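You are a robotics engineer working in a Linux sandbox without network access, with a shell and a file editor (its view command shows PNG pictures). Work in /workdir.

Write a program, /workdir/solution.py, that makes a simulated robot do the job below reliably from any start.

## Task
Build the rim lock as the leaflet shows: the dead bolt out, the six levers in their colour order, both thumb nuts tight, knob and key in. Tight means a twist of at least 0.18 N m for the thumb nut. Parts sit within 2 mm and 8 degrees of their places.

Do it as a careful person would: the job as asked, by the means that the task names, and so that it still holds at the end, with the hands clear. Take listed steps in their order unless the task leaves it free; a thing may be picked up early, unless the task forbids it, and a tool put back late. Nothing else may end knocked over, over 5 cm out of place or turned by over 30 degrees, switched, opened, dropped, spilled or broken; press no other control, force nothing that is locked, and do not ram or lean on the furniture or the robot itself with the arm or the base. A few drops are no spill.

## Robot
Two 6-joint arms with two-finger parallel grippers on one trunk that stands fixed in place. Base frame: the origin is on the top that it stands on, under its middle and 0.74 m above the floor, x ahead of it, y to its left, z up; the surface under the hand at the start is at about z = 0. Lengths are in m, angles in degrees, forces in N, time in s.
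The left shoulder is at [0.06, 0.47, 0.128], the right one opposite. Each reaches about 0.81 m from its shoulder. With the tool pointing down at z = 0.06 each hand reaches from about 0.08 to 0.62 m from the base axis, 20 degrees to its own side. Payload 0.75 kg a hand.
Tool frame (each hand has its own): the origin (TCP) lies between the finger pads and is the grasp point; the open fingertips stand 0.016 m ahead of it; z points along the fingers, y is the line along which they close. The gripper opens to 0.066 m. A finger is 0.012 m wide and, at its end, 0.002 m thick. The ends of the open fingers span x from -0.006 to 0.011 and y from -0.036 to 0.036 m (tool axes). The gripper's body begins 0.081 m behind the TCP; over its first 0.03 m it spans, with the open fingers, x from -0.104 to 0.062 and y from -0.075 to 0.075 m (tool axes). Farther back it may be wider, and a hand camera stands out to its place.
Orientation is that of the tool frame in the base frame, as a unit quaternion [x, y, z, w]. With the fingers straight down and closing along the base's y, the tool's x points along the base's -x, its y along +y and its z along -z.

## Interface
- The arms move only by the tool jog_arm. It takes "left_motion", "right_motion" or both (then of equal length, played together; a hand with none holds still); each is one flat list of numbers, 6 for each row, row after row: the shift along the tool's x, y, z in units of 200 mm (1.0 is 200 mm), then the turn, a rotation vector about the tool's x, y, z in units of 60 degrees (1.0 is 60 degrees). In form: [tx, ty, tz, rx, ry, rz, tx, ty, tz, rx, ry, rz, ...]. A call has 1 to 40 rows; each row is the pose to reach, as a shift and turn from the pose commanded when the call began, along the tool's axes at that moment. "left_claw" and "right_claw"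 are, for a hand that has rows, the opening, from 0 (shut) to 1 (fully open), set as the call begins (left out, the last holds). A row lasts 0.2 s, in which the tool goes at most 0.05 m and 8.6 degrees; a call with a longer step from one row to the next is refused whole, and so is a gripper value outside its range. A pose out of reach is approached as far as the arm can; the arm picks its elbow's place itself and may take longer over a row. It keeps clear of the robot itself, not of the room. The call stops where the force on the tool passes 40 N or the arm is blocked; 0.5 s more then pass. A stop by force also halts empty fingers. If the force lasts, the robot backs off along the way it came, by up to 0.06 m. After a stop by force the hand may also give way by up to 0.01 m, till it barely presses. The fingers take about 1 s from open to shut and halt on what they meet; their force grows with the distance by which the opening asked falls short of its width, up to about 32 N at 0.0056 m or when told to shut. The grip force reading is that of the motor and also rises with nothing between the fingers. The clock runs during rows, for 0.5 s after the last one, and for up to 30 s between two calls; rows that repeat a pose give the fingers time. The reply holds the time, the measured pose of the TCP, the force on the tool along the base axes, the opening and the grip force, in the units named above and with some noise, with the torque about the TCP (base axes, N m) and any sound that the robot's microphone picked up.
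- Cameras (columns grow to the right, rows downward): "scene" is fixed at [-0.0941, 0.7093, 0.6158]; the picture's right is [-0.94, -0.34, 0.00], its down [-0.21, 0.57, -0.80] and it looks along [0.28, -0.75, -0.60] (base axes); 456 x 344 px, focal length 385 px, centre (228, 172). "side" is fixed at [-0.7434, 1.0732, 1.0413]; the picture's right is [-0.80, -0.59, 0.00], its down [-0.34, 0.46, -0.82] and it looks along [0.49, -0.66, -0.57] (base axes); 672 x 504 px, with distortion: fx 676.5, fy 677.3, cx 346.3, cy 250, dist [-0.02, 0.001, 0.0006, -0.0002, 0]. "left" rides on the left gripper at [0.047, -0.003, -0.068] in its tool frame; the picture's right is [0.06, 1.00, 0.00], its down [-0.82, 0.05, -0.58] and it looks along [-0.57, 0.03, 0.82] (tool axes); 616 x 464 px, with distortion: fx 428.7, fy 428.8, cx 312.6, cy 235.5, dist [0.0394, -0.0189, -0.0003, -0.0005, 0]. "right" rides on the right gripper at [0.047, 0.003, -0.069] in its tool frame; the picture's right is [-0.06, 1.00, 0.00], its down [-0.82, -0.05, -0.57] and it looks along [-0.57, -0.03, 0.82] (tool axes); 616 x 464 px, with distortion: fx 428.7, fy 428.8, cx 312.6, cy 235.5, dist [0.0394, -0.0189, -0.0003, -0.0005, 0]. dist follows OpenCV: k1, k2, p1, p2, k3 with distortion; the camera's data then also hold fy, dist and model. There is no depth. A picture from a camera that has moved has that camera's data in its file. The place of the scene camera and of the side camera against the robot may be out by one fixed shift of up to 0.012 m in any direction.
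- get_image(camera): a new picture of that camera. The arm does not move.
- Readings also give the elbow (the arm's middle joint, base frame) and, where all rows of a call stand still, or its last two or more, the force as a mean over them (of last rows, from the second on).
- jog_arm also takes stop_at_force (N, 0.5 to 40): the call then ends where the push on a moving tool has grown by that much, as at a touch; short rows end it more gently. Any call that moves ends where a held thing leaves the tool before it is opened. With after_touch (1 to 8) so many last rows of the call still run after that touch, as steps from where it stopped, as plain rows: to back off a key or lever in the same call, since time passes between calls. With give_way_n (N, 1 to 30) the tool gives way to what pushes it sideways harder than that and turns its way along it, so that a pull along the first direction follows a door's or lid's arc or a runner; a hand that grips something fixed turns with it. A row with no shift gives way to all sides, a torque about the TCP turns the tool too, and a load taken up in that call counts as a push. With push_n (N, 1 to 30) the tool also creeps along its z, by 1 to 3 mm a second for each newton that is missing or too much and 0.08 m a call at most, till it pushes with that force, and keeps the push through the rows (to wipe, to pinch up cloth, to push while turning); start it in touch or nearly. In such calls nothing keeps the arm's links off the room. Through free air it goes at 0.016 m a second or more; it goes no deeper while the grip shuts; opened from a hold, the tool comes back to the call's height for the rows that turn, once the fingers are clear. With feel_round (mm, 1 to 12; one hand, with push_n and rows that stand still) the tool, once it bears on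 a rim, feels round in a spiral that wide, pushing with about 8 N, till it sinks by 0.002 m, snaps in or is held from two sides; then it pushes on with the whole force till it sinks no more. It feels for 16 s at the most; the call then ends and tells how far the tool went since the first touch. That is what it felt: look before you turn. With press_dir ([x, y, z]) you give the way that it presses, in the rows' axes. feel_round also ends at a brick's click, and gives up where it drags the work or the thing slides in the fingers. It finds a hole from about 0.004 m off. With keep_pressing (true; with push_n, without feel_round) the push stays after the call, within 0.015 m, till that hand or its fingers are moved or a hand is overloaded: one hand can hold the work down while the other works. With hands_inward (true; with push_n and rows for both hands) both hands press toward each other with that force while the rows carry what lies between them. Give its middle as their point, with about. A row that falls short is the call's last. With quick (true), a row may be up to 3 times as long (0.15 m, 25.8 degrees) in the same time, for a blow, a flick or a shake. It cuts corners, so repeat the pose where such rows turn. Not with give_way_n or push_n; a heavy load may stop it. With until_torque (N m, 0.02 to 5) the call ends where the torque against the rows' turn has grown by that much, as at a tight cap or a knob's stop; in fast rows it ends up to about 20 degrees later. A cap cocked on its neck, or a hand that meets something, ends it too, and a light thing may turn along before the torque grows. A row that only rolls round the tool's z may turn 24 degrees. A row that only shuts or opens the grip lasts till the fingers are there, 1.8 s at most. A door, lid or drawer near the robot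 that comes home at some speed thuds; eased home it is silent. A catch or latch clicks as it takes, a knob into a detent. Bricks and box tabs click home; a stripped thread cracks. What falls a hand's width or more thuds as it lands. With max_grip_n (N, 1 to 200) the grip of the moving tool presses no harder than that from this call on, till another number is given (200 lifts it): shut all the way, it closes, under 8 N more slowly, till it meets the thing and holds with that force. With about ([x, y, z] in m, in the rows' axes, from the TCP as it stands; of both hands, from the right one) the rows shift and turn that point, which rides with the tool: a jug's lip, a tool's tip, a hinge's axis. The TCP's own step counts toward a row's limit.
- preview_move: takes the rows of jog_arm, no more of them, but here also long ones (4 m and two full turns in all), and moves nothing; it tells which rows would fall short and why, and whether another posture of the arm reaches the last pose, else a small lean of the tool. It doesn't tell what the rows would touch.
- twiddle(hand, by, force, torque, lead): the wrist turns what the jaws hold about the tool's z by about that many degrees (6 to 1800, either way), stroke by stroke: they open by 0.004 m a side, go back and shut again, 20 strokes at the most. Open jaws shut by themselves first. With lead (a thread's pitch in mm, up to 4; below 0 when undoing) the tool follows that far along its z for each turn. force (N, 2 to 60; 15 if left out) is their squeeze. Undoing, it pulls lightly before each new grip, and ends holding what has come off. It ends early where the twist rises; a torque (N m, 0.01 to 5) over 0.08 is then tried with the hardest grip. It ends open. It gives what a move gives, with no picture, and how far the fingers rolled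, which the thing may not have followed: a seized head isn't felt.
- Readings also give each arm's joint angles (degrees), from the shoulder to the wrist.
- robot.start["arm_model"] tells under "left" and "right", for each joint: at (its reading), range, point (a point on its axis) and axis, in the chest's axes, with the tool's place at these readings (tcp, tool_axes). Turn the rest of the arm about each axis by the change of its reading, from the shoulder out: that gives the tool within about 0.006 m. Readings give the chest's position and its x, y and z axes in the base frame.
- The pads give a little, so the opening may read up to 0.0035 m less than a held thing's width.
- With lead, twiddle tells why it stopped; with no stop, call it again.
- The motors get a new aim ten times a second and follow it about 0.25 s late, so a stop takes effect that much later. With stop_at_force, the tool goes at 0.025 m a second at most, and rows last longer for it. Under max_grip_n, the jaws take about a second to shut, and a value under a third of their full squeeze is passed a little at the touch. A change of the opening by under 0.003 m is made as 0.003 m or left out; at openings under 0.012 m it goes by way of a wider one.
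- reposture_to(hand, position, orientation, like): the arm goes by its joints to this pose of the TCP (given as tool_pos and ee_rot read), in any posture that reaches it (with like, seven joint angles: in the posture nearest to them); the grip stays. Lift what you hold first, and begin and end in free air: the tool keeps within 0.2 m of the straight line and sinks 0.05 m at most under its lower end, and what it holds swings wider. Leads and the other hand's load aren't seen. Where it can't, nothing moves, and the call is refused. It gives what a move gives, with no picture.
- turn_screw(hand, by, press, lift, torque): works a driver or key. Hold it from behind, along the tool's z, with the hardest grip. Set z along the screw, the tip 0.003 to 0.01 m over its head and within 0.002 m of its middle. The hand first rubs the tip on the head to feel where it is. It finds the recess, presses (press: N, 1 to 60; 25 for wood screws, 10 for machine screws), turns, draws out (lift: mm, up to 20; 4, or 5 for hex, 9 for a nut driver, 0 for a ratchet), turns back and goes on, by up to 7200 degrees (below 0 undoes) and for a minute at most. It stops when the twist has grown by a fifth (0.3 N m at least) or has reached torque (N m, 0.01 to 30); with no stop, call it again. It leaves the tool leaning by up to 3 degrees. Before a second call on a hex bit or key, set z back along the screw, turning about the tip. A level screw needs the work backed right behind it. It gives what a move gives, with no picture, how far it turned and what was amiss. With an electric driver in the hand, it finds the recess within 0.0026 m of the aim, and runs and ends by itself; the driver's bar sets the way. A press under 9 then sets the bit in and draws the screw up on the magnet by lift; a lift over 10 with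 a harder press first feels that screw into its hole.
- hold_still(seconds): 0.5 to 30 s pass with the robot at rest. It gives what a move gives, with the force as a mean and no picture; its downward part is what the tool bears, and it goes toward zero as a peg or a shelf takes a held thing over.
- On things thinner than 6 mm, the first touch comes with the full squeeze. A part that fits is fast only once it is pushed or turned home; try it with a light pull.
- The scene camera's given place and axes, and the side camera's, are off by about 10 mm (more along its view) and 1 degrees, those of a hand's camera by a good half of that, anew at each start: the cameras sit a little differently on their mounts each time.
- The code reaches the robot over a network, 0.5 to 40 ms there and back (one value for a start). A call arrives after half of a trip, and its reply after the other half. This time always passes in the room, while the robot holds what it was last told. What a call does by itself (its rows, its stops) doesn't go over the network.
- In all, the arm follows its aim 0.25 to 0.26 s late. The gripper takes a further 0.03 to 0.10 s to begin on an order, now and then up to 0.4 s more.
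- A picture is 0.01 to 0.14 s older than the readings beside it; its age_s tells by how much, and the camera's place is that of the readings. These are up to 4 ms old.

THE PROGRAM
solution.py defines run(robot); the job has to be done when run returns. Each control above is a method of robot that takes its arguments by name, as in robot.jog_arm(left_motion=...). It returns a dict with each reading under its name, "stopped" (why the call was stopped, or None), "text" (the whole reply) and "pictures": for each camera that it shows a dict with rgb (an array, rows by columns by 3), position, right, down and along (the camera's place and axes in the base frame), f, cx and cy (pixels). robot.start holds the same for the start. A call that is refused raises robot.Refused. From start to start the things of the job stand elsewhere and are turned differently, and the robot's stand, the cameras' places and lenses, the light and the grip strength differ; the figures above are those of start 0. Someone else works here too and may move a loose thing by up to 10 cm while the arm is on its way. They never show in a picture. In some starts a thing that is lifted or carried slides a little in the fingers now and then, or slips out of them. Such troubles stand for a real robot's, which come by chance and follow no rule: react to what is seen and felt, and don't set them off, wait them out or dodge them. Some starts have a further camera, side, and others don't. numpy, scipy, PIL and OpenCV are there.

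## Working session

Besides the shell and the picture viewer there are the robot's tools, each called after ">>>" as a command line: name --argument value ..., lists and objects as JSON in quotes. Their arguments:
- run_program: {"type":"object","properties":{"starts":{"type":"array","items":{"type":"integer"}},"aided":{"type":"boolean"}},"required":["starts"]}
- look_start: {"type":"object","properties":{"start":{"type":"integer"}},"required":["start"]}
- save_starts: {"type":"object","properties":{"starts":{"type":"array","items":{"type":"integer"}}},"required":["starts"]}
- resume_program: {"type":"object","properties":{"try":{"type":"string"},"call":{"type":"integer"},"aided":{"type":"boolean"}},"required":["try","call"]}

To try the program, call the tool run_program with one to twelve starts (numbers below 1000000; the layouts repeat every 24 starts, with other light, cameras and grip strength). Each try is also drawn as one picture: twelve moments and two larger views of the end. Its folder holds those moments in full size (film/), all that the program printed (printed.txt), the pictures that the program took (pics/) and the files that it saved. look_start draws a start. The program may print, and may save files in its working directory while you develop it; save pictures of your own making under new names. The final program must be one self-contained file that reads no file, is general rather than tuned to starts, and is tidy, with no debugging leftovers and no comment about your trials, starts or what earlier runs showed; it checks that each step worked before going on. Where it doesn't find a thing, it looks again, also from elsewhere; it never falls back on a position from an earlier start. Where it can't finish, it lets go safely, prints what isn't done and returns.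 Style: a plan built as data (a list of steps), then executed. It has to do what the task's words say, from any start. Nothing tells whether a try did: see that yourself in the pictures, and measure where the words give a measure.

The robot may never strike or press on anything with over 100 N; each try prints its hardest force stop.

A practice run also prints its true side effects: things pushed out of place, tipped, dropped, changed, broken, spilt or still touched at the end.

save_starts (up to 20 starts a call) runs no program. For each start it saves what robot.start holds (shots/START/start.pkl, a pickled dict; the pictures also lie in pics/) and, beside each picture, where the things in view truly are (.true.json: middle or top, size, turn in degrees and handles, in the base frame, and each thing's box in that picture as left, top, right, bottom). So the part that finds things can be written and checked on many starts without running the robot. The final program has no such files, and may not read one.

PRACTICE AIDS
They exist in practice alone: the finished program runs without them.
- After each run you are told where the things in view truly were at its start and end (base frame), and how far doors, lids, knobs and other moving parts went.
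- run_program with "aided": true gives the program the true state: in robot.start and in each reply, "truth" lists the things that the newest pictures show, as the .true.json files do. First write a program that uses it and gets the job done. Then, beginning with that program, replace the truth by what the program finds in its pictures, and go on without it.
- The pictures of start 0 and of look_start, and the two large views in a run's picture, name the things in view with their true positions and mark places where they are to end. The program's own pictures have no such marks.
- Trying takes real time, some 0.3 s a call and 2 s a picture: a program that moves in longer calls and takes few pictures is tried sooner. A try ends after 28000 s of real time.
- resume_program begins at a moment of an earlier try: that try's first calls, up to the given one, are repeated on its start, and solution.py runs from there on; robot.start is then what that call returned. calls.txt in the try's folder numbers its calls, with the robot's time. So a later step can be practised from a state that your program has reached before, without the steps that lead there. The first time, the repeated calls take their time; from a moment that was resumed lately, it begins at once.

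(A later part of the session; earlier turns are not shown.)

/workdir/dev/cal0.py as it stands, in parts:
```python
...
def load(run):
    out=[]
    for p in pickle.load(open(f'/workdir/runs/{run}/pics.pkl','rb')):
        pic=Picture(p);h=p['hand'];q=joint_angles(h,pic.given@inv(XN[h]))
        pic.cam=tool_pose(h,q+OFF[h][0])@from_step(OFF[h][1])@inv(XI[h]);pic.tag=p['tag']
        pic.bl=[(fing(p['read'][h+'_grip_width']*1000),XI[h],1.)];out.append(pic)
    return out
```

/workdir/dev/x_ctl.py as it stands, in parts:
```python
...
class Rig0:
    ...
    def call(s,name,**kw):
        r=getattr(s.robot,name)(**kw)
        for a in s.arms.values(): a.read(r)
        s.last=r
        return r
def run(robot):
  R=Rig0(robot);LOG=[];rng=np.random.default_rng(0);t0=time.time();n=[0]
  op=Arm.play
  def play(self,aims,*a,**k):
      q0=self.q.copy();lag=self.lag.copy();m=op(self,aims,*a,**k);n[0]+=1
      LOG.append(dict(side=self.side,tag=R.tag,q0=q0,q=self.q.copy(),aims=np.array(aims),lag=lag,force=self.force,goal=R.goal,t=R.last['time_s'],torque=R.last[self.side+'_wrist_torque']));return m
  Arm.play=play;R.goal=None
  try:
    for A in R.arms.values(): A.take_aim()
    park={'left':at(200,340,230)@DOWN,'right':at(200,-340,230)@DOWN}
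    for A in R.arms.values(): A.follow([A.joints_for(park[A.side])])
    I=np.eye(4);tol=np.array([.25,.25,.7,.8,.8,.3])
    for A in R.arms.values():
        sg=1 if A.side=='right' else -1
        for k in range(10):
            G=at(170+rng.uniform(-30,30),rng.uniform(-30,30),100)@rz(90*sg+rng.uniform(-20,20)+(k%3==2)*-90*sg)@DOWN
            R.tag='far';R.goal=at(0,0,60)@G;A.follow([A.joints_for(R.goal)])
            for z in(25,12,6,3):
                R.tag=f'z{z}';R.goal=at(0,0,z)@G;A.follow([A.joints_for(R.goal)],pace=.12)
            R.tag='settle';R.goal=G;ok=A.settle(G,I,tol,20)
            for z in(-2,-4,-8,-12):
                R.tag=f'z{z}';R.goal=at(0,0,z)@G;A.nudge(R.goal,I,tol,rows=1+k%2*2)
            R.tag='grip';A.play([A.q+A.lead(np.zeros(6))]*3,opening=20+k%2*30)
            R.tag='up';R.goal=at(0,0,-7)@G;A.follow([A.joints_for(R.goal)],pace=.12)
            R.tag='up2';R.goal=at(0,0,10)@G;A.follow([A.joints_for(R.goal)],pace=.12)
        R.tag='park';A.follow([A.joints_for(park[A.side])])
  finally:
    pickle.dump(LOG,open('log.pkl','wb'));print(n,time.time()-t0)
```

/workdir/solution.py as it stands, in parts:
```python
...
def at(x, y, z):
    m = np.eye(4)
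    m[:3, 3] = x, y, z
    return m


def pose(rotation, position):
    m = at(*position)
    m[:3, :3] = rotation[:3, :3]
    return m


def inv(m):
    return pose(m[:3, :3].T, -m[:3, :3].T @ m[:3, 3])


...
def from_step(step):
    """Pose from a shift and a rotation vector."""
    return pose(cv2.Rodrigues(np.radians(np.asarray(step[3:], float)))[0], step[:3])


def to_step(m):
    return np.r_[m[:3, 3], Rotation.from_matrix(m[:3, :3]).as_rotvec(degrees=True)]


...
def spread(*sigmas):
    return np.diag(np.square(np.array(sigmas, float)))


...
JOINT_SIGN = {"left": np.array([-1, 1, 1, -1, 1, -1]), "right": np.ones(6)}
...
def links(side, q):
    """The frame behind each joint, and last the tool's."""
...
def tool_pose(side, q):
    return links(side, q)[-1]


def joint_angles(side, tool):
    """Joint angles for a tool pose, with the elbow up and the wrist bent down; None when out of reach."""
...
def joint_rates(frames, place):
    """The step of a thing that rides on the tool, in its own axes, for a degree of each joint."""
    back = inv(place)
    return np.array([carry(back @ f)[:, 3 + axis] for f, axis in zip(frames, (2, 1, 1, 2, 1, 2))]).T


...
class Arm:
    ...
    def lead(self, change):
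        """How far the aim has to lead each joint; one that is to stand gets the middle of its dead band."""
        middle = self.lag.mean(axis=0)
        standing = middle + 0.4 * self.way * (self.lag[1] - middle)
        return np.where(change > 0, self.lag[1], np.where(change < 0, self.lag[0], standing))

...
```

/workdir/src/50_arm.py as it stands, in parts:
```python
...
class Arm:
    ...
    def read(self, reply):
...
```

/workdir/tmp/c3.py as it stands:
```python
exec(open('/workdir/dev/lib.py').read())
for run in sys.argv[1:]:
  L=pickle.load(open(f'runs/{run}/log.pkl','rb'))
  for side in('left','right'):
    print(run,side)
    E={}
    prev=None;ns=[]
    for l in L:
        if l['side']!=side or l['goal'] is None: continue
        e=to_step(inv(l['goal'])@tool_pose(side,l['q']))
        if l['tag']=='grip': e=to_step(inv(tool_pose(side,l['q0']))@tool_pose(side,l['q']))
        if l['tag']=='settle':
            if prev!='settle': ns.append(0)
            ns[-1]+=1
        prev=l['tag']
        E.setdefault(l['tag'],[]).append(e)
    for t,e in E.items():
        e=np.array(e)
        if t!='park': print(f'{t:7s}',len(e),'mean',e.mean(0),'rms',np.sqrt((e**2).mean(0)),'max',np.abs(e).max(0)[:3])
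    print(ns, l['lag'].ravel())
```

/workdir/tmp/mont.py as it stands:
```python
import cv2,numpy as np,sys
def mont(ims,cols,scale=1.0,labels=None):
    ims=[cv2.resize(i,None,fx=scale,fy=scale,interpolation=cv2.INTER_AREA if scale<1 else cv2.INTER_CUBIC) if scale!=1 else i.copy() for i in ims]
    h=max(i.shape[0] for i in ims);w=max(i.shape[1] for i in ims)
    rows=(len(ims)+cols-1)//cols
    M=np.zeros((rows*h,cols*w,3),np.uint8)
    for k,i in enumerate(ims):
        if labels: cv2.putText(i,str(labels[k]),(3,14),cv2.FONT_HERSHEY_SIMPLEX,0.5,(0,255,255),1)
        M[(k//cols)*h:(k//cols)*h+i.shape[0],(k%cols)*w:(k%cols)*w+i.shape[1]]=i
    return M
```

```bash
cd /workdir; cat > tmp/c9.py <<'EOF'
exec(open('/workdir/dev/lib.py').read())
L=pickle.load(open(f'runs/{sys.argv[1]}/log.pkl','rb'));L=[l for l in L if l['tag']]
for t in dict.fromkeys(l['tag'] for l in L):
  for h in('left','right'):
    E=np.array([l['aim'][h]-l['q'][h] for l in L if l['tag']==t])
    print(f'{t:7s}',h[0],'mean',E.mean(0),'sd',E[1:].std(0),'q5',E[:10,4].round(1))
EOF
python3 tmp/c9.py 009_start0
```

```text
sh1A    l mean [-0.08  0.02 -0.68 -0.01  0.09 -0.08] sd [0.11 0.17 0.17 0.1  0.27 0.09] q5 [-0.1 -0.4 -0.2  0.3  0.2 -0.1  0.1  0.5  0.2  0.4]
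sh1A    r mean [-0.04 -0.15 -0.45  0.07  0.02  0.02] sd [0.24 0.14 0.02 0.09 0.09 0.26] q5 [ 0.   0.1  0.   0.1  0.   0.1  0.1 -0.2 -0.  -0.1]
sh1B    l mean [-0.03 -0.93 -0.67 -0.03 -0.02 -0.06] sd [0.11 0.17 0.17 0.11 0.14 0.12] q5 [-0.3 -0.3 -0.1 -0.   0.  -0.1  0.1  0.2  0.2  0.1]
sh1B    r mean [-0.02 -0.97 -0.48  0.06 -0.06  0.08] sd [0.19 0.06 0.02 0.03 0.14 0.2 ] q5 [ 0.1  0.  -0.1 -0.2 -0.2  0.2 -0.2 -0.3  0.   0. ]
sh8A    l mean [ 0.06 -0.2  -0.76  0.01  0.19 -0.04] sd [0.03 0.11 0.02 0.12 0.19 0.  ] q5 [0.1 0.1 0.  0.  0.2 0.2 0.4 0.2 0.  0.6]
sh8A    r mean [-0.03 -0.17 -0.58  0.07  0.27  0.12] sd [0.01 0.08 0.01 0.01 0.14 0.  ] q5 [0.4 0.1 0.4 0.  0.2 0.2 0.2 0.3 0.3 0.5]
sh8B    l mean [ 0.09 -1.09 -0.71 -0.03  0.2  -0.  ] sd [0.02 0.14 0.02 0.11 0.09 0.04] q5 [0.  0.1 0.1 0.2 0.3 0.2 0.3 0.3 0.2 0.3]
sh8B    r mean [-0.   -1.03 -0.59 -0.    0.2   0.13] sd [0.01 0.16 0.01 0.01 0.17 0.  ] q5 [ 0.2  0.5  0.  -0.   0.2  0.2  0.2 -0.   0.4  0.3]
q5_1A   l mean [ 0.09 -0.81 -0.77 -0.03  0.42 -0.03] sd [0.01 0.01 0.01 0.06 0.13 0.01] q5 [0.2 0.4 0.3 0.3 0.5 0.3 0.4 0.6 0.4 0.7]
q5_1A   r mean [-0.09 -0.83 -0.64  0.03  0.42  0.04] sd [0.09 0.04 0.02 0.1  0.12 0.09] q5 [0.5 0.4 0.4 0.6 0.4 0.5 0.4 0.5 0.1 0.4]
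q5_1B   l mean [ 0.1  -0.8  -0.76 -0.07  0.09 -0.03] sd [0.02 0.01 0.01 0.08 0.2  0.01] q5 [-0.2  0.  -0.1  0.1  0.   0.1 -0.1  0.6  0.2  0.2]
q5_1B   r mean [-0.09 -0.81 -0.65  0.03  0.01  0.03] sd [0.08 0.04 0.02 0.07 0.21 0.08] q5 [-0.2  0.3 -0.1  0.2  0.2  0.3  0.  -0.1 -0.3 -0.3]
q5_8A   l mean [ 0.11 -0.75 -0.85 -0.06  0.55 -0.03] sd [0.01 0.04 0.04 0.01 0.12 0.  ] q5 [0.3 0.6 0.7 0.7 0.4 0.5 0.7 0.4 0.5 0.6]
q5_8A   r mean [-0.14 -0.72 -0.73  0.    0.57  0.01] sd [0.04 0.02 0.03 0.1  0.12 0.07] q5 [0.7 0.5 0.3 0.6 0.6 0.7 0.6 0.4 0.6 0.6]
q5_8B   l mean [ 0.11 -0.74 -0.85 -0.11  0.34 -0.03] sd [0.01 0.03 0.04 0.05 0.13 0.  ] q5 [0.5 0.4 0.4 0.4 0.1 0.3 0.5 0.1 0.4 0.3]
q5_8B   r mean [-0.14 -0.72 -0.73  0.09  0.25  0.01] sd [0.04 0.02 0.03 0.11 0.13 0.11] q5 [0.2 0.  0.4 0.2 0.3 0.2 0.4 0.1 0.3 0.3]
q6A     l mean [ 0.11 -0.72 -0.88 -0.02  0.39  0.35] sd [0.01 0.01 0.01 0.09 0.08 0.18] q5 [0.5 0.5 0.4 0.3 0.3 0.4 0.3 0.5 0.4 0.3]
q6A     r mean [-0.11 -0.72 -0.84 -0.01  0.53  0.35] sd [0.01 0.01 0.06 0.12 0.07 0.23] q5 [0.3 0.6 0.6 0.5 0.7 0.5 0.5 0.5 0.5 0.5]
q6B     l mean [ 0.11 -0.72 -0.87 -0.01  0.44 -0.43] sd [0.01 0.01 0.01 0.1  0.08 0.16] q5 [0.5 0.4 0.3 0.5 0.5 0.4 0.5 0.5 0.3 0.4]
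q6B     r mean [-0.11 -0.71 -0.85  0.05  0.53 -0.42] sd [0.01 0.01 0.05 0.08 0.1  0.19] q5 [0.5 0.6 0.6 0.7 0.5 0.5 0.5 0.5 0.3 0.5]
allA    l mean [ 0.04 -0.25 -0.49  0.09  0.06 -0.07] sd [0.08 0.09 0.11 0.01 0.1  0.01] q5 [ 0.2 -0.   0.   0.1 -0.1  0.1  0.  -0.1  0.1  0.2]
allA    r mean [-0.11 -0.33 -0.49 -0.    0.22 -0.19] sd [0.01 0.13 0.17 0.01 0.23 0.03] q5 [ 0.1 -0.2  0.3  0.5  0.   0.1  0.4  0.1  0.3  0.5]
allB    l mean [ 0.05 -1.2  -1.28  0.1   0.44 -0.06] sd [0.08 0.18 0.14 0.01 0.07 0.  ] q5 [0.4 0.4 0.4 0.6 0.5 0.5 0.4 0.4 0.4 0.4]
allB    r mean [-0.11 -1.2  -1.41 -0.01  0.48 -0.18] sd [0.01 0.14 0.16 0.01 0.16 0.03] q5 [0.5 0.4 0.6 0.6 0.3 0.6 0.3 0.2 0.5 0.7]
x       l mean [ 0.02 -0.75 -1.    0.21  0.64  0.35] sd [0.08 0.07 0.02 0.12 0.14 0.21] q5 [0.8 0.7 0.3 0.6 0.6 0.6 0.6 0.6 0.7 0.6]
x       r mean [-0.04 -0.65 -1.07  0.29  0.61  0.34] sd [0.05 0.11 0.01 0.11 0.16 0.15] q5 [0.6 0.5 0.4 0.3 0.5 0.5 0.6 0.6 0.9 0.7]
exp     l mean [ 0.09 -0.77 -1.   -0.22  0.34 -0.21] sd [0.02 0.06 0.01 0.11 0.19 0.21] q5 [ 0.3  0.2 -0.   0.6  0.4  0.5  0.3  0.4  0.1  0.6]
exp     r mean [-0.08 -0.75 -1.06 -0.22  0.37 -0.22] sd [0.02 0.02 0.02 0.12 0.11 0.14] q5 [0.1 0.4 0.3 0.4 0.3 0.3 0.3 0.4 0.5 0.2]
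step    l mean [-0.04 -0.71 -0.99 -0.16  0.3  -0.43] sd [0.05 0.01 0.01 0.15 0.2  0.23] q5 [0.3 0.5 0.4 0.4 0.6 0.3 0.1 0.1 0.3 0.2]
step    r mean [-0.02 -0.53 -1.05 -0.04  0.19 -0.25] sd [0.04 0.01 0.01 0.12 0.14 0.17] q5 [ 0.4  0.1  0.2  0.2  0.3  0.1  0.3  0.1  0.3 -0.1]
```

```bash
cd /workdir; cat > src/50_arm.py <<'EOF'
# ---------------------------------------------------------------- arms

class Snag(Exception):
    """Something went wrong that another go may mend."""


FULL_OPENING = 66.0
JOINT_SCATTER = 0.15  # of the place where a joint comes to rest
STICKY = np.array([1, 1, 1, 0, 0, 1], bool)  # joints whose friction holds them while others move
JOINT_SETS = [np.flatnonzero((a, b, c, 1, 1, d)) for a, b, c, d in itertools.product((0, 1), repeat=4)]


class Arm:
    """Drives one arm in a closed loop on its readings.  Its poses are true ones, as far as they are calibrated."""

    def __init__(self, rig, side):
        self.rig, self.side = rig, side
        self.offsets = np.zeros(15)  # shift of the shoulder, zeros of the joints, step from the tool to the hand
        self.fix = np.eye(4)  # what the last picture adds to that
        # A joint stands while its aim leads it by less than a dead band: the band's middle and half width.
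        self.band = np.array([(0, 0.27), (-1.0, 0.72), (-0.45, 0.42), (0, 0.1), (0, 0.15), (0, 0.4)])
        self.band_cov = np.array([spread(*s) for s in ((.1, .1), (.5, .2), (.3, .12), (.05, .03), (.1, .05), (.1, .1))])
        self.q = self.aim = self.width = self.force = None
        self.mounts = []  # the camera in the tool, as the readings have it
        self.camera = None  # the camera in the hand, as its pictures of the fingers have it
        self.held = None

    def read(self, reply):
        q = np.array(reply[self.side + "_joint angles"])[[0, 1, 3, 4, 5, 6]] * JOINT_SIGN[self.side]
        tool = pose(Rotation.from_quat(reply[self.side + "_ee_rot"]).as_matrix(),
                    np.array(reply[self.side + "_tool_pos"]) * 1000)
        frames, weights = links(self.side, q), np.repeat([1 / 0.1, 1 / 0.06], 3)
        rates = joint_rates(frames, frames[-1]) * weights[:, None]
        miss = to_step(inv(frames[-1]) @ tool) * weights
        self.q = q + np.linalg.solve(rates.T @ rates + np.eye(6) / 0.03 ** 2, rates.T @ miss)
        self.width = reply[self.side + "_grip_width"] * 1000
        self.force = np.array(reply[self.side + "_contact_force"])

    def chain(self, q):
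        """The true frames of the links and of the hand, for a reading."""
        frames = [at(*self.offsets[:3]) @ f for f in links(self.side, q + self.offsets[3:9])]
        return frames[:6] + [frames[6] @ from_step(self.offsets[9:])]

    @property
    def hand(self):
        return self.fix @ self.chain(self.q)[-1]

    def joints_for(self, hand):
        tool = at(*-self.offsets[:3]) @ inv(self.fix) @ hand @ inv(from_step(self.offsets[9:]))
        q = joint_angles(self.side, tool)
        return None if q is None else q - self.offsets[3:9]

    def take_aim(self):
        """Makes the robot's own aim a known one, with the arm staying where it is."""
        self.aim = self.q + self.band[:, 0]
        tool = tool_pose(self.side, self.aim)
        self.rig.call("reposture_to", hand=self.side, position=(tool[:3, 3] / 1000).tolist(),
                      orientation=Rotation.from_matrix(tool[:3, :3]).as_quat().tolist())
        self.doubt_sag(0.15)

    def play(self, aims, opening=None, **options):
        """Sends aims for the joints, one row each."""
        back = inv(tool_pose(self.side, self.aim))
        rows = [to_step(back @ tool_pose(self.side, aim)) / np.repeat([200, 60], 3) for aim in aims]
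        options[self.side + "_motion"] = np.ravel(rows).tolist()
        if opening is not None:
            options[self.side + "_claw"] = float(np.clip(opening / FULL_OPENING, 0, 1))
        reply = self.rig.call("jog_arm", **options)
        self.aim = aims[-1]
        if reply["stopped"]:
            self.take_aim()
            raise Snag("the arm was stopped: " + str(reply["stopped"]))

    def doubt_sag(self, amount):
        self.band_cov[:, 0, 0] += (amount * np.array([0.3, 1, 0.7, 0.2, 0.5, 0.2])) ** 2

    def ways(self, change):
        return np.where(STICKY, np.sign(change), np.clip(change / 0.5, -1, 1))

    def aim_for(self, q, change):
        return q + self.band[:, 0] + self.ways(change) * self.band[:, 1]

    def learn_band(self, change, moved):
        """Takes in how far the aim leads each joint that went freely, or that should have gone and did not."""
        self.doubt_sag(0.03 + 0.01 * np.abs(moved[1:3]).sum())
        for j, way in enumerate(self.ways(change)):
            h = np.array([1, way])
            surprise = self.aim[j] - self.q[j] - h @ self.band[j]
            if not STICKY[j] or moved[j] * way > 0.08 or surprise * way > 0:
                gain = self.band_cov[j] @ h / (h @ self.band_cov[j] @ h + JOINT_SCATTER ** 2)
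                self.band[j] += gain * np.clip(surprise, -0.8, 0.8)
                self.band_cov[j] -= np.outer(gain, h @ self.band_cov[j])

    def follow(self, path, pace=1.0, free=True, **options):
        """Moves through joint postures, in as many rows as the robot's limits ask for."""
        aims, before, last = [self.aim], self.q, self.q
        for q in path:
            change, last = np.where(np.abs(q - last) > 0.05, q - last, 0), q
            begin, end = aims[-1], self.aim_for(q, change)
            coarse = [tool_pose(self.side, a) for a in np.linspace(begin, end, 7)]
            steps = np.array([to_step(inv(a) @ b) for a, b in zip(coarse, coarse[1:])])
            rows = 6 * np.linalg.norm(steps.reshape(-1, 2, 3), axis=2).max(axis=0) / (45, 8) / pace
            aims += list(np.linspace(begin, end, int(np.ceil(rows.max() + 1e-6)) + 1)[1:])
        if len(aims) == 2 and np.abs(aims[1] - aims[0]).max() < 0.4:
            # the motors ignore so small a change, so slacken the shoulder's aim on the way
            aims.insert(1, aims[1] + [0, -0.4 if change[1] >= 0 else 0.4, 0, 0, 0, 0])
        aims += [aims[-1]] * (1 if len(aims) < 5 else 2)
        for k in range(1, len(aims), 20):
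            self.play(aims[k:k + 20], **options)
        if free:
            self.learn_band(change, self.q - before)

    def miss(self, goal, tip):
        """The step that is left for a frame on the hand, in the goal's axes."""
        return -to_step(inv(goal) @ self.hand @ tip)

    def posture_near(self, goal, tip, allowed):
        """A posture that takes a frame on the hand to a goal close by, with few joints: each adds its scatter."""
        frames = self.chain(self.q)
        rates = joint_rates(frames, frames[-1] @ tip) / np.array(allowed)[:, None]
        miss, options = self.miss(goal, tip) / allowed, []
        for chosen in JOINT_SETS:
            a, q = rates[:, chosen], self.q.copy()
            step = np.linalg.solve(a.T @ a + 0.05 * np.eye(len(chosen)), a.T @ miss)
            q[chosen] += step
            options.append((np.sum((a @ step - miss) ** 2) + np.sum((a * JOINT_SCATTER) ** 2), q))
        return min(options, key=lambda option: option[0])[1]

    def nudge(self, goal, tip, allowed, **options):
        self.follow([self.posture_near(goal, tip, allowed)], pace=0.15, **options)

    def settle(self, goal, tip, allowed, goes=8):
        """Nudges until the frame on the hand is as near the goal as allowed; tells whether it is."""
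        for _ in range(goes):
            if np.all(np.abs(self.miss(goal, tip)) <= allowed):
                return True
            self.nudge(goal, tip, allowed)
        return bool(np.all(np.abs(self.miss(goal, tip)) <= allowed))


EOF
python3 - <<'EOF'
s=open('/workdir/dev/x_ctl.py').read()
s=s.replace("lag=self.lag.copy()","lag=self.band.copy()").replace("tol=np.array([.25,.25,.7,.8,.8,.3])","tol=np.array([.5,.5,.8,1,1,.4])").replace("for k in range(10)","for k in range(8)")
s=s.replace("for z in(25,12,6,3):","for z in(20,8):").replace("A.nudge(R.goal,I,tol,rows=1+k%2*2)","A.nudge(R.goal,I,tol)").replace("for z in(-2,-4,-8,-12)","for z in(-4,-8,-14)").replace("A.play([A.q+A.lead(np.zeros(6))]*3","A.play([A.aim]*3").replace("A.settle(G,I,tol,20)","A.settle(G,I,tol,12)")
open('/workdir/dev/x_ctl.py','w').write(s)
EOF
cat src/00*.py src/30*.py src/50*.py dev/x_ctl.py > solution.py; python3 -c "import solution"
```

```text
(no output)
```

>>> run_program --starts '[0,101,202,303]'

```text
start 0: the program ran to its end; ended at 317 s after 210 calls; force stops 0; side effects: none; picture: runs/010_start0/film.png
truly, at the start (base frame, m): dead bolt middle [0.041, -0.192, 0.031], turned -94.0 degrees; red-marked lever middle [0.099, 0.195, 0.021], turned -79.0 degrees; white-marked lever middle [0.024, 0.28, 0.021], turned -79.0 degrees; blue-marked lever middle [0.156, 0.206, 0.021], turned -79.0 degrees; black-marked lever middle [0.081, 0.291, 0.021], turned -79.0 degrees; green-marked lever middle [0.042, 0.184, 0.021], turned -79.0 degrees; purple-marked lever middle [0.137, 0.302, 0.021], turned -79.0 degrees; key bush middle [0.262, -0.268, 0.017], turned 88.0 degrees; latch bolt middle [0.097, -0.197, 0.029], turned -94.0 degrees; knob follower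 middle [0.132, -0.358, 0.012], turned 155.0 degrees; latch spring middle [0.035, -0.298, 0.016], turned 176.0 degrees; rim lock cover middle [0.276, 0.269, 0.03], turned -86.0 degrees; door knob middle [0.263, -0.068, 0.034], turned -87.0 degrees; pipe key middle [0.157, -0.23, 0.042], turned -94.0 degrees; thumb nut middle [0.239, -0.138, 0.007], turned 15.0 degrees; thumb nut middle [0.194, -0.426, 0.007], turned -40.0 degrees
truly, at the end (base frame, m): dead bolt middle [0.041, -0.192, 0.031], turned -94.0 degrees; red-marked lever middle [0.099, 0.195, 0.021], turned -79.0 degrees; white-marked lever middle [0.024, 0.28, 0.021], turned -79.0 degrees; blue-marked lever middle [0.156, 0.206, 0.021], turned -79.0 degrees; black-marked lever middle [0.081, 0.291, 0.021], turned -79.0 degrees; green-marked lever middle [0.042, 0.184, 0.021], turned -79.0 degrees; purple-marked lever middle [0.137, 0.302, 0.021], turned -79.0 degrees; key bush middle [0.262, -0.268, 0.017], turned 88.0 degrees; latch bolt middle [0.097, -0.197, 0.029], turned -94.0 degrees; knob follower middle [0.132, -0.358, 0.012], turned 155.0 degrees; latch spring middle [0.035, -0.298, 0.016], turned 176.0 degrees; rim lock cover middle [0.276, 0.269, 0.03], turned -86.0 degrees; door knob middle [0.263, -0.068, 0.034], turned -87.0 degrees; pipe key middle [0.157, -0.23, 0.042], turned -94.0 degrees; thumb nut middle [0.239, -0.138, 0.007], turned 15.0 degrees; thumb nut middle [0.194, -0.426, 0.007], turned -40.0 degrees
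[208] 136.5825071334839

start 101: the program ran to its end; ended at 332 s after 222 calls; force stops 0; side effects: none; picture: runs/010_start101/film.png
truly, at the start (base frame, m): dead bolt middle [0.042, -0.192, 0.031], turned -101.0 degrees; red-marked lever middle [0.106, 0.196, 0.021], turned -92.0 degrees; white-marked lever middle [0.051, 0.296, 0.021], turned -92.0 degrees; blue-marked lever middle [0.164, 0.194, 0.021], turned -92.0 degrees; black-marked lever middle [0.109, 0.294, 0.021], turned -92.0 degrees; green-marked lever middle [0.048, 0.198, 0.021], turned -92.0 degrees; purple-marked lever middle [0.167, 0.292, 0.021], turned -92.0 degrees; packing washer middle [0.139, -0.31, 0.022], turned -101.0 degrees; key bush middle [0.386, -0.184, 0.005], turned 87.0 degrees; latch bolt middle [0.097, -0.204, 0.029], turned -101.0 degrees; knob follower middle [0.282, -0.353, 0.024], turned 139.0 degrees; latch spring middle [0.022, -0.297, 0.016], turned 169.0 degrees; rim lock cover middle [0.297, 0.209, 0.03], turned -88.0 degrees; door knob middle [0.338, -0.011, 0.034], turned -155.0 degrees; pipe key middle [0.152, -0.245, 0.042], turned -101.0 degrees; thumb nut middle [0.387, -0.288, 0.007], turned 167.0 degrees
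truly, at the end (base frame, m): dead bolt middle [0.042, -0.192, 0.031], turned -101.0 degrees; red-marked lever middle [0.106, 0.196, 0.021], turned -92.0 degrees; white-marked lever middle [0.051, 0.296, 0.021], turned -92.0 degrees; blue-marked lever middle [0.164, 0.194, 0.021], turned -92.0 degrees; black-marked lever middle [0.109, 0.294, 0.021], turned -92.0 degrees; green-marked lever middle [0.048, 0.198, 0.021], turned -92.0 degrees; purple-marked lever middle [0.167, 0.292, 0.021], turned -92.0 degrees; packing washer middle [0.139, -0.31, 0.022], turned -101.0 degrees; key bush middle [0.386, -0.184, 0.005], turned 87.0 degrees; latch bolt middle [0.097, -0.204, 0.029], turned -101.0 degrees; knob follower middle [0.282, -0.353, 0.024], turned 139.0 degrees; latch spring middle [0.022, -0.297, 0.016], turned 169.0 degrees; rim lock cover middle [0.297, 0.209, 0.03], turned -88.0 degrees; door knob middle [0.338, -0.011, 0.034], turned -155.0 degrees; pipe key middle [0.152, -0.245, 0.042], turned -101.0 degrees; thumb nut middle [0.387, -0.288, 0.007], turned 167.0 degrees
[220] 143.04703211784363

start 202: the program ran to its end; ended at 349 s after 241 calls; force stops 0; side effects: none; picture: runs/010_start202/film.png
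truly, at the start (base frame, m): dead bolt middle [0.057, -0.205, 0.031], turned -90.0 degrees; red-marked lever middle [0.1, 0.199, 0.021], turned -84.0 degrees; white-marked lever middle [0.032, 0.29, 0.021], turned -84.0 degrees; blue-marked lever middle [0.158, 0.205, 0.021], turned -84.0 degrees; black-marked lever middle [0.09, 0.296, 0.021], turned -84.0 degrees; green-marked lever middle [0.043, 0.192, 0.021], turned -84.0 degrees; purple-marked lever middle [0.147, 0.302, 0.021], turned -84.0 degrees; key bush middle [0.369, -0.147, 0.005], turned -64.0 degrees; latch bolt middle [0.113, -0.205, 0.029], turned -90.0 degrees; knob follower middle [-0.008, -0.187, 0.012], turned -9.0 degrees; latch spring middle [0.058, -0.311, 0.016], turned -180.0 degrees; rim lock cover middle [0.277, 0.249, 0.03], turned -97.0 degrees; door knob middle [0.225, -0.139, 0.034], turned 115.0 degrees; pipe key middle [0.175, -0.235, 0.042], turned -90.0 degrees; thumb nut middle [0.347, -0.365, 0.007], turned 35.0 degrees; thumb nut middle [0.299, -0.368, 0.007], turned 88.0 degrees
truly, at the end (base frame, m): dead bolt middle [0.057, -0.205, 0.031], turned -90.0 degrees; red-marked lever middle [0.1, 0.199, 0.021], turned -84.0 degrees; white-marked lever middle [0.032, 0.29, 0.021], turned -84.0 degrees; blue-marked lever middle [0.158, 0.205, 0.021], turned -84.0 degrees; black-marked lever middle [0.09, 0.296, 0.021], turned -84.0 degrees; green-marked lever middle [0.043, 0.192, 0.021], turned -84.0 degrees; purple-marked lever middle [0.147, 0.302, 0.021], turned -84.0 degrees; key bush middle [0.369, -0.147, 0.005], turned -64.0 degrees; latch bolt middle [0.113, -0.205, 0.029], turned -90.0 degrees; knob follower middle [-0.008, -0.187, 0.012], turned -9.0 degrees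; latch spring middle [0.058, -0.311, 0.016], turned -180.0 degrees; rim lock cover middle [0.277, 0.249, 0.03], turned -97.0 degrees; door knob middle [0.225, -0.139, 0.034], turned 115.0 degrees; pipe key middle [0.175, -0.235, 0.042], turned -90.0 degrees; thumb nut middle [0.347, -0.365, 0.007], turned 35.0 degrees; thumb nut middle [0.299, -0.368, 0.007], turned 88.0 degrees
[239] 150.51405596733093

start 303: the program ran to its end; ended at 363 s after 253 calls; force stops 0; side effects: none; picture: runs/010_start303/film.png
truly, at the start (base frame, m): dead bolt middle [0.057, -0.205, 0.031], turned -90.0 degrees; red-marked lever middle [0.102, 0.193, 0.021], turned -92.0 degrees; white-marked lever middle [0.047, 0.292, 0.021], turned -92.0 degrees; blue-marked lever middle [0.16, 0.191, 0.021], turned -92.0 degrees; black-marked lever middle [0.105, 0.29, 0.021], turned -92.0 degrees; green-marked lever middle [0.044, 0.194, 0.021], turned -92.0 degrees; purple-marked lever middle [0.163, 0.289, 0.021], turned -92.0 degrees; packing washer middle [0.175, -0.302, 0.022], turned -90.0 degrees; key bush middle [0.365, -0.135, 0.005], turned -147.0 degrees; latch bolt middle [0.113, -0.205, 0.029], turned -90.0 degrees; knob follower middle [0.249, -0.356, 0.012], turned -18.0 degrees; latch spring middle [0.057, -0.311, 0.016], turned -180.0 degrees; rim lock cover middle [0.274, 0.202, 0.03], turned -90.0 degrees; door knob middle [0.228, -0.295, 0.034], turned -170.0 degrees; pipe key middle [0.175, -0.235, 0.042], turned -90.0 degrees; thumb nut middle [0.279, 0.035, 0.007], turned -173.0 degrees
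truly, at the end (base frame, m): dead bolt middle [0.057, -0.205, 0.031], turned -90.0 degrees; red-marked lever middle [0.102, 0.193, 0.021], turned -92.0 degrees; white-marked lever middle [0.047, 0.292, 0.021], turned -92.0 degrees; blue-marked lever middle [0.16, 0.191, 0.021], turned -92.0 degrees; black-marked lever middle [0.105, 0.29, 0.021], turned -92.0 degrees; green-marked lever middle [0.044, 0.194, 0.021], turned -92.0 degrees; purple-marked lever middle [0.163, 0.289, 0.021], turned -92.0 degrees; packing washer middle [0.175, -0.302, 0.022], turned -90.0 degrees; key bush middle [0.365, -0.135, 0.005], turned -147.0 degrees; latch bolt middle [0.113, -0.205, 0.029], turned -90.0 degrees; knob follower middle [0.249, -0.356, 0.012], turned -18.0 degrees; latch spring middle [0.057, -0.311, 0.016], turned -180.0 degrees; rim lock cover middle [0.274, 0.202, 0.03], turned -90.0 degrees; door knob middle [0.228, -0.295, 0.034], turned -170.0 degrees; pipe key middle [0.175, -0.235, 0.042], turned -90.0 degrees; thumb nut middle [0.279, 0.035, 0.007], turned -173.0 degrees
[251] 156.4289267063141
```

```bash
cd /workdir; sed -i "s/if t!='park'/if t not in('park','far','z20')/; s/'mean',e.mean(0),//" tmp/c3.py; python3 tmp/c3.py 010_start0 010_start202; python3 tmp/c3.py 010_start101 010_start303 | grep -E '^\['
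```

```text
010_start0 left
z8      8 rms [0.83 0.6  1.37 0.12 0.23 0.21] max [1.71 1.07 2.74]
settle  37 rms [0.6  0.5  1.21 0.32 0.37 0.1 ] max [1.47 1.14 2.74]
z-4     8 rms [0.52 0.46 0.84 0.46 0.4  0.1 ] max [0.83 0.87 1.59]
z-8     8 rms [0.52 0.61 0.84 0.29 0.43 0.1 ] max [1.14 1.34 1.36]
z-14    8 rms [0.51 0.3  0.66 0.31 0.32 0.08] max [0.89 0.53 1.21]
grip    8 rms [0.61 0.54 1.45 0.14 0.31 0.08] max [1.5  0.81 3.6 ]
up      8 rms [0.89 0.47 1.84 0.19 0.29 0.11] max [1.38 0.98 3.83]
up2     8 rms [0.56 0.48 1.07 0.12 0.15 0.15] max [1.12 0.99 2.78]
[12, 2, 1, 5, 3, 5, 8, 1] [ 0.05  0.2  -1.16  0.75 -0.33  0.38  0.08  0.11 -0.13 -0.01  0.01  0.28]
010_start0 right
z8      8 rms [0.87 0.57 1.04 0.15 0.18 0.15] max [1.68 1.   1.9 ]
settle  23 rms [0.44 0.34 1.04 0.53 0.58 0.13] max [0.89 0.74 1.92]
z-4     8 rms [0.68 0.96 1.82 0.39 0.37 0.06] max [1.44 2.11 2.7 ]
z-8     8 rms [0.71 0.66 1.6  0.29 0.22 0.08] max [1.8  1.27 3.71]
z-14    8 rms [0.66 0.67 1.51 0.33 0.31 0.12] max [1.44 1.19 2.6 ]
grip    8 rms [0.32 0.22 1.02 0.09 0.14 0.02] max [0.72 0.44 2.19]
up      8 rms [1.09 0.23 0.99 0.18 0.27 0.18] max [1.68 0.45 1.93]
up2     8 rms [1.07 0.46 1.09 0.19 0.21 0.12] max [1.85 0.99 2.58]
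[8, 1, 4, 2, 1, 2, 4, 1] [ 0.05  0.2  -1.16  0.75 -0.33  0.38  0.08  0.11 -0.13 -0.01  0.01  0.28]
010_start202 left
z8      8 rms [1.01 0.38 1.22 0.12 0.21 0.23] max [2.19 0.64 2.13]
settle  49 rms [0.59 0.38 1.23 0.39 0.44 0.07] max [1.45 0.9  3.74]
z-4     8 rms [0.74 0.5  1.37 0.27 0.53 0.06] max [1.33 0.93 2.31]
z-8     8 rms [0.35 0.35 1.19 0.22 0.38 0.06] max [0.63 0.64 1.87]
z-14    8 rms [0.78 0.64 1.88 0.32 0.32 0.06] max [1.35 1.06 3.86]
grip    8 rms [0.18 0.6  0.86 0.21 0.06 0.02] max [0.43 1.46 2.15]
up      8 rms [0.68 0.51 0.54 0.08 0.13 0.22] max [1.19 1.2  0.94]
up2     8 rms [0.95 0.73 1.23 0.13 0.23 0.13] max [1.85 1.1  2.29]
[2, 8, 1, 2, 10, 5, 12, 9] [ 0.07  0.27 -1.28  0.72 -0.25  0.35  0.01  0.11 -0.29  0.05  0.2   0.34]
010_start202 right
z8      8 rms [0.48 0.7  0.85 0.05 0.15 0.12] max [1.15 1.44 1.5 ]
settle  42 rms [0.77 0.4  1.45 0.36 0.55 0.08] max [1.75 0.99 3.34]
z-4     8 rms [0.62 0.34 1.51 0.35 0.4  0.08] max [1.07 0.75 2.44]
z-8     8 rms [0.37 0.46 1.48 0.51 0.28 0.08] max [0.93 1.06 2.41]
z-14    8 rms [0.66 0.51 1.84 0.24 0.19 0.06] max [1.18 0.86 2.64]
grip    8 rms [0.42 0.34 1.37 0.08 0.07 0.1 ] max [0.74 0.57 2.5 ]
up      8 rms [0.46 1.2  1.19 0.18 0.19 0.18] max [0.84 2.18 1.71]
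up2     8 rms [0.75 0.73 0.6  0.11 0.18 0.12] max [1.64 1.36 1.28]
[5, 12, 4, 10, 1, 2, 6, 2] [ 0.07  0.27 -1.28  0.72 -0.25  0.35  0.01  0.11 -0.29  0.05  0.2   0.34]
[4, 4, 2, 1, 1, 4, 1, 6] [ 0.03  0.31 -1.13  0.75 -0.44  0.45 -0.02  0.11 -0.09  0.08  0.14  0.28]
[6, 12, 5, 1, 9, 1, 3, 12] [ 0.03  0.31 -1.13  0.75 -0.44  0.45 -0.02  0.11 -0.09  0.08  0.14  0.28]
[11, 4, 4, 3, 12, 3, 3, 4] [-0.13  0.32 -1.08  0.73 -0.67  0.51  0.02  0.11  0.07  0.11 -0.11  0.28]
[3, 4, 12, 12, 1, 12, 12, 3] [-0.13  0.32 -1.08  0.73 -0.67  0.51  0.02  0.11  0.07  0.11 -0.11  0.28]
```

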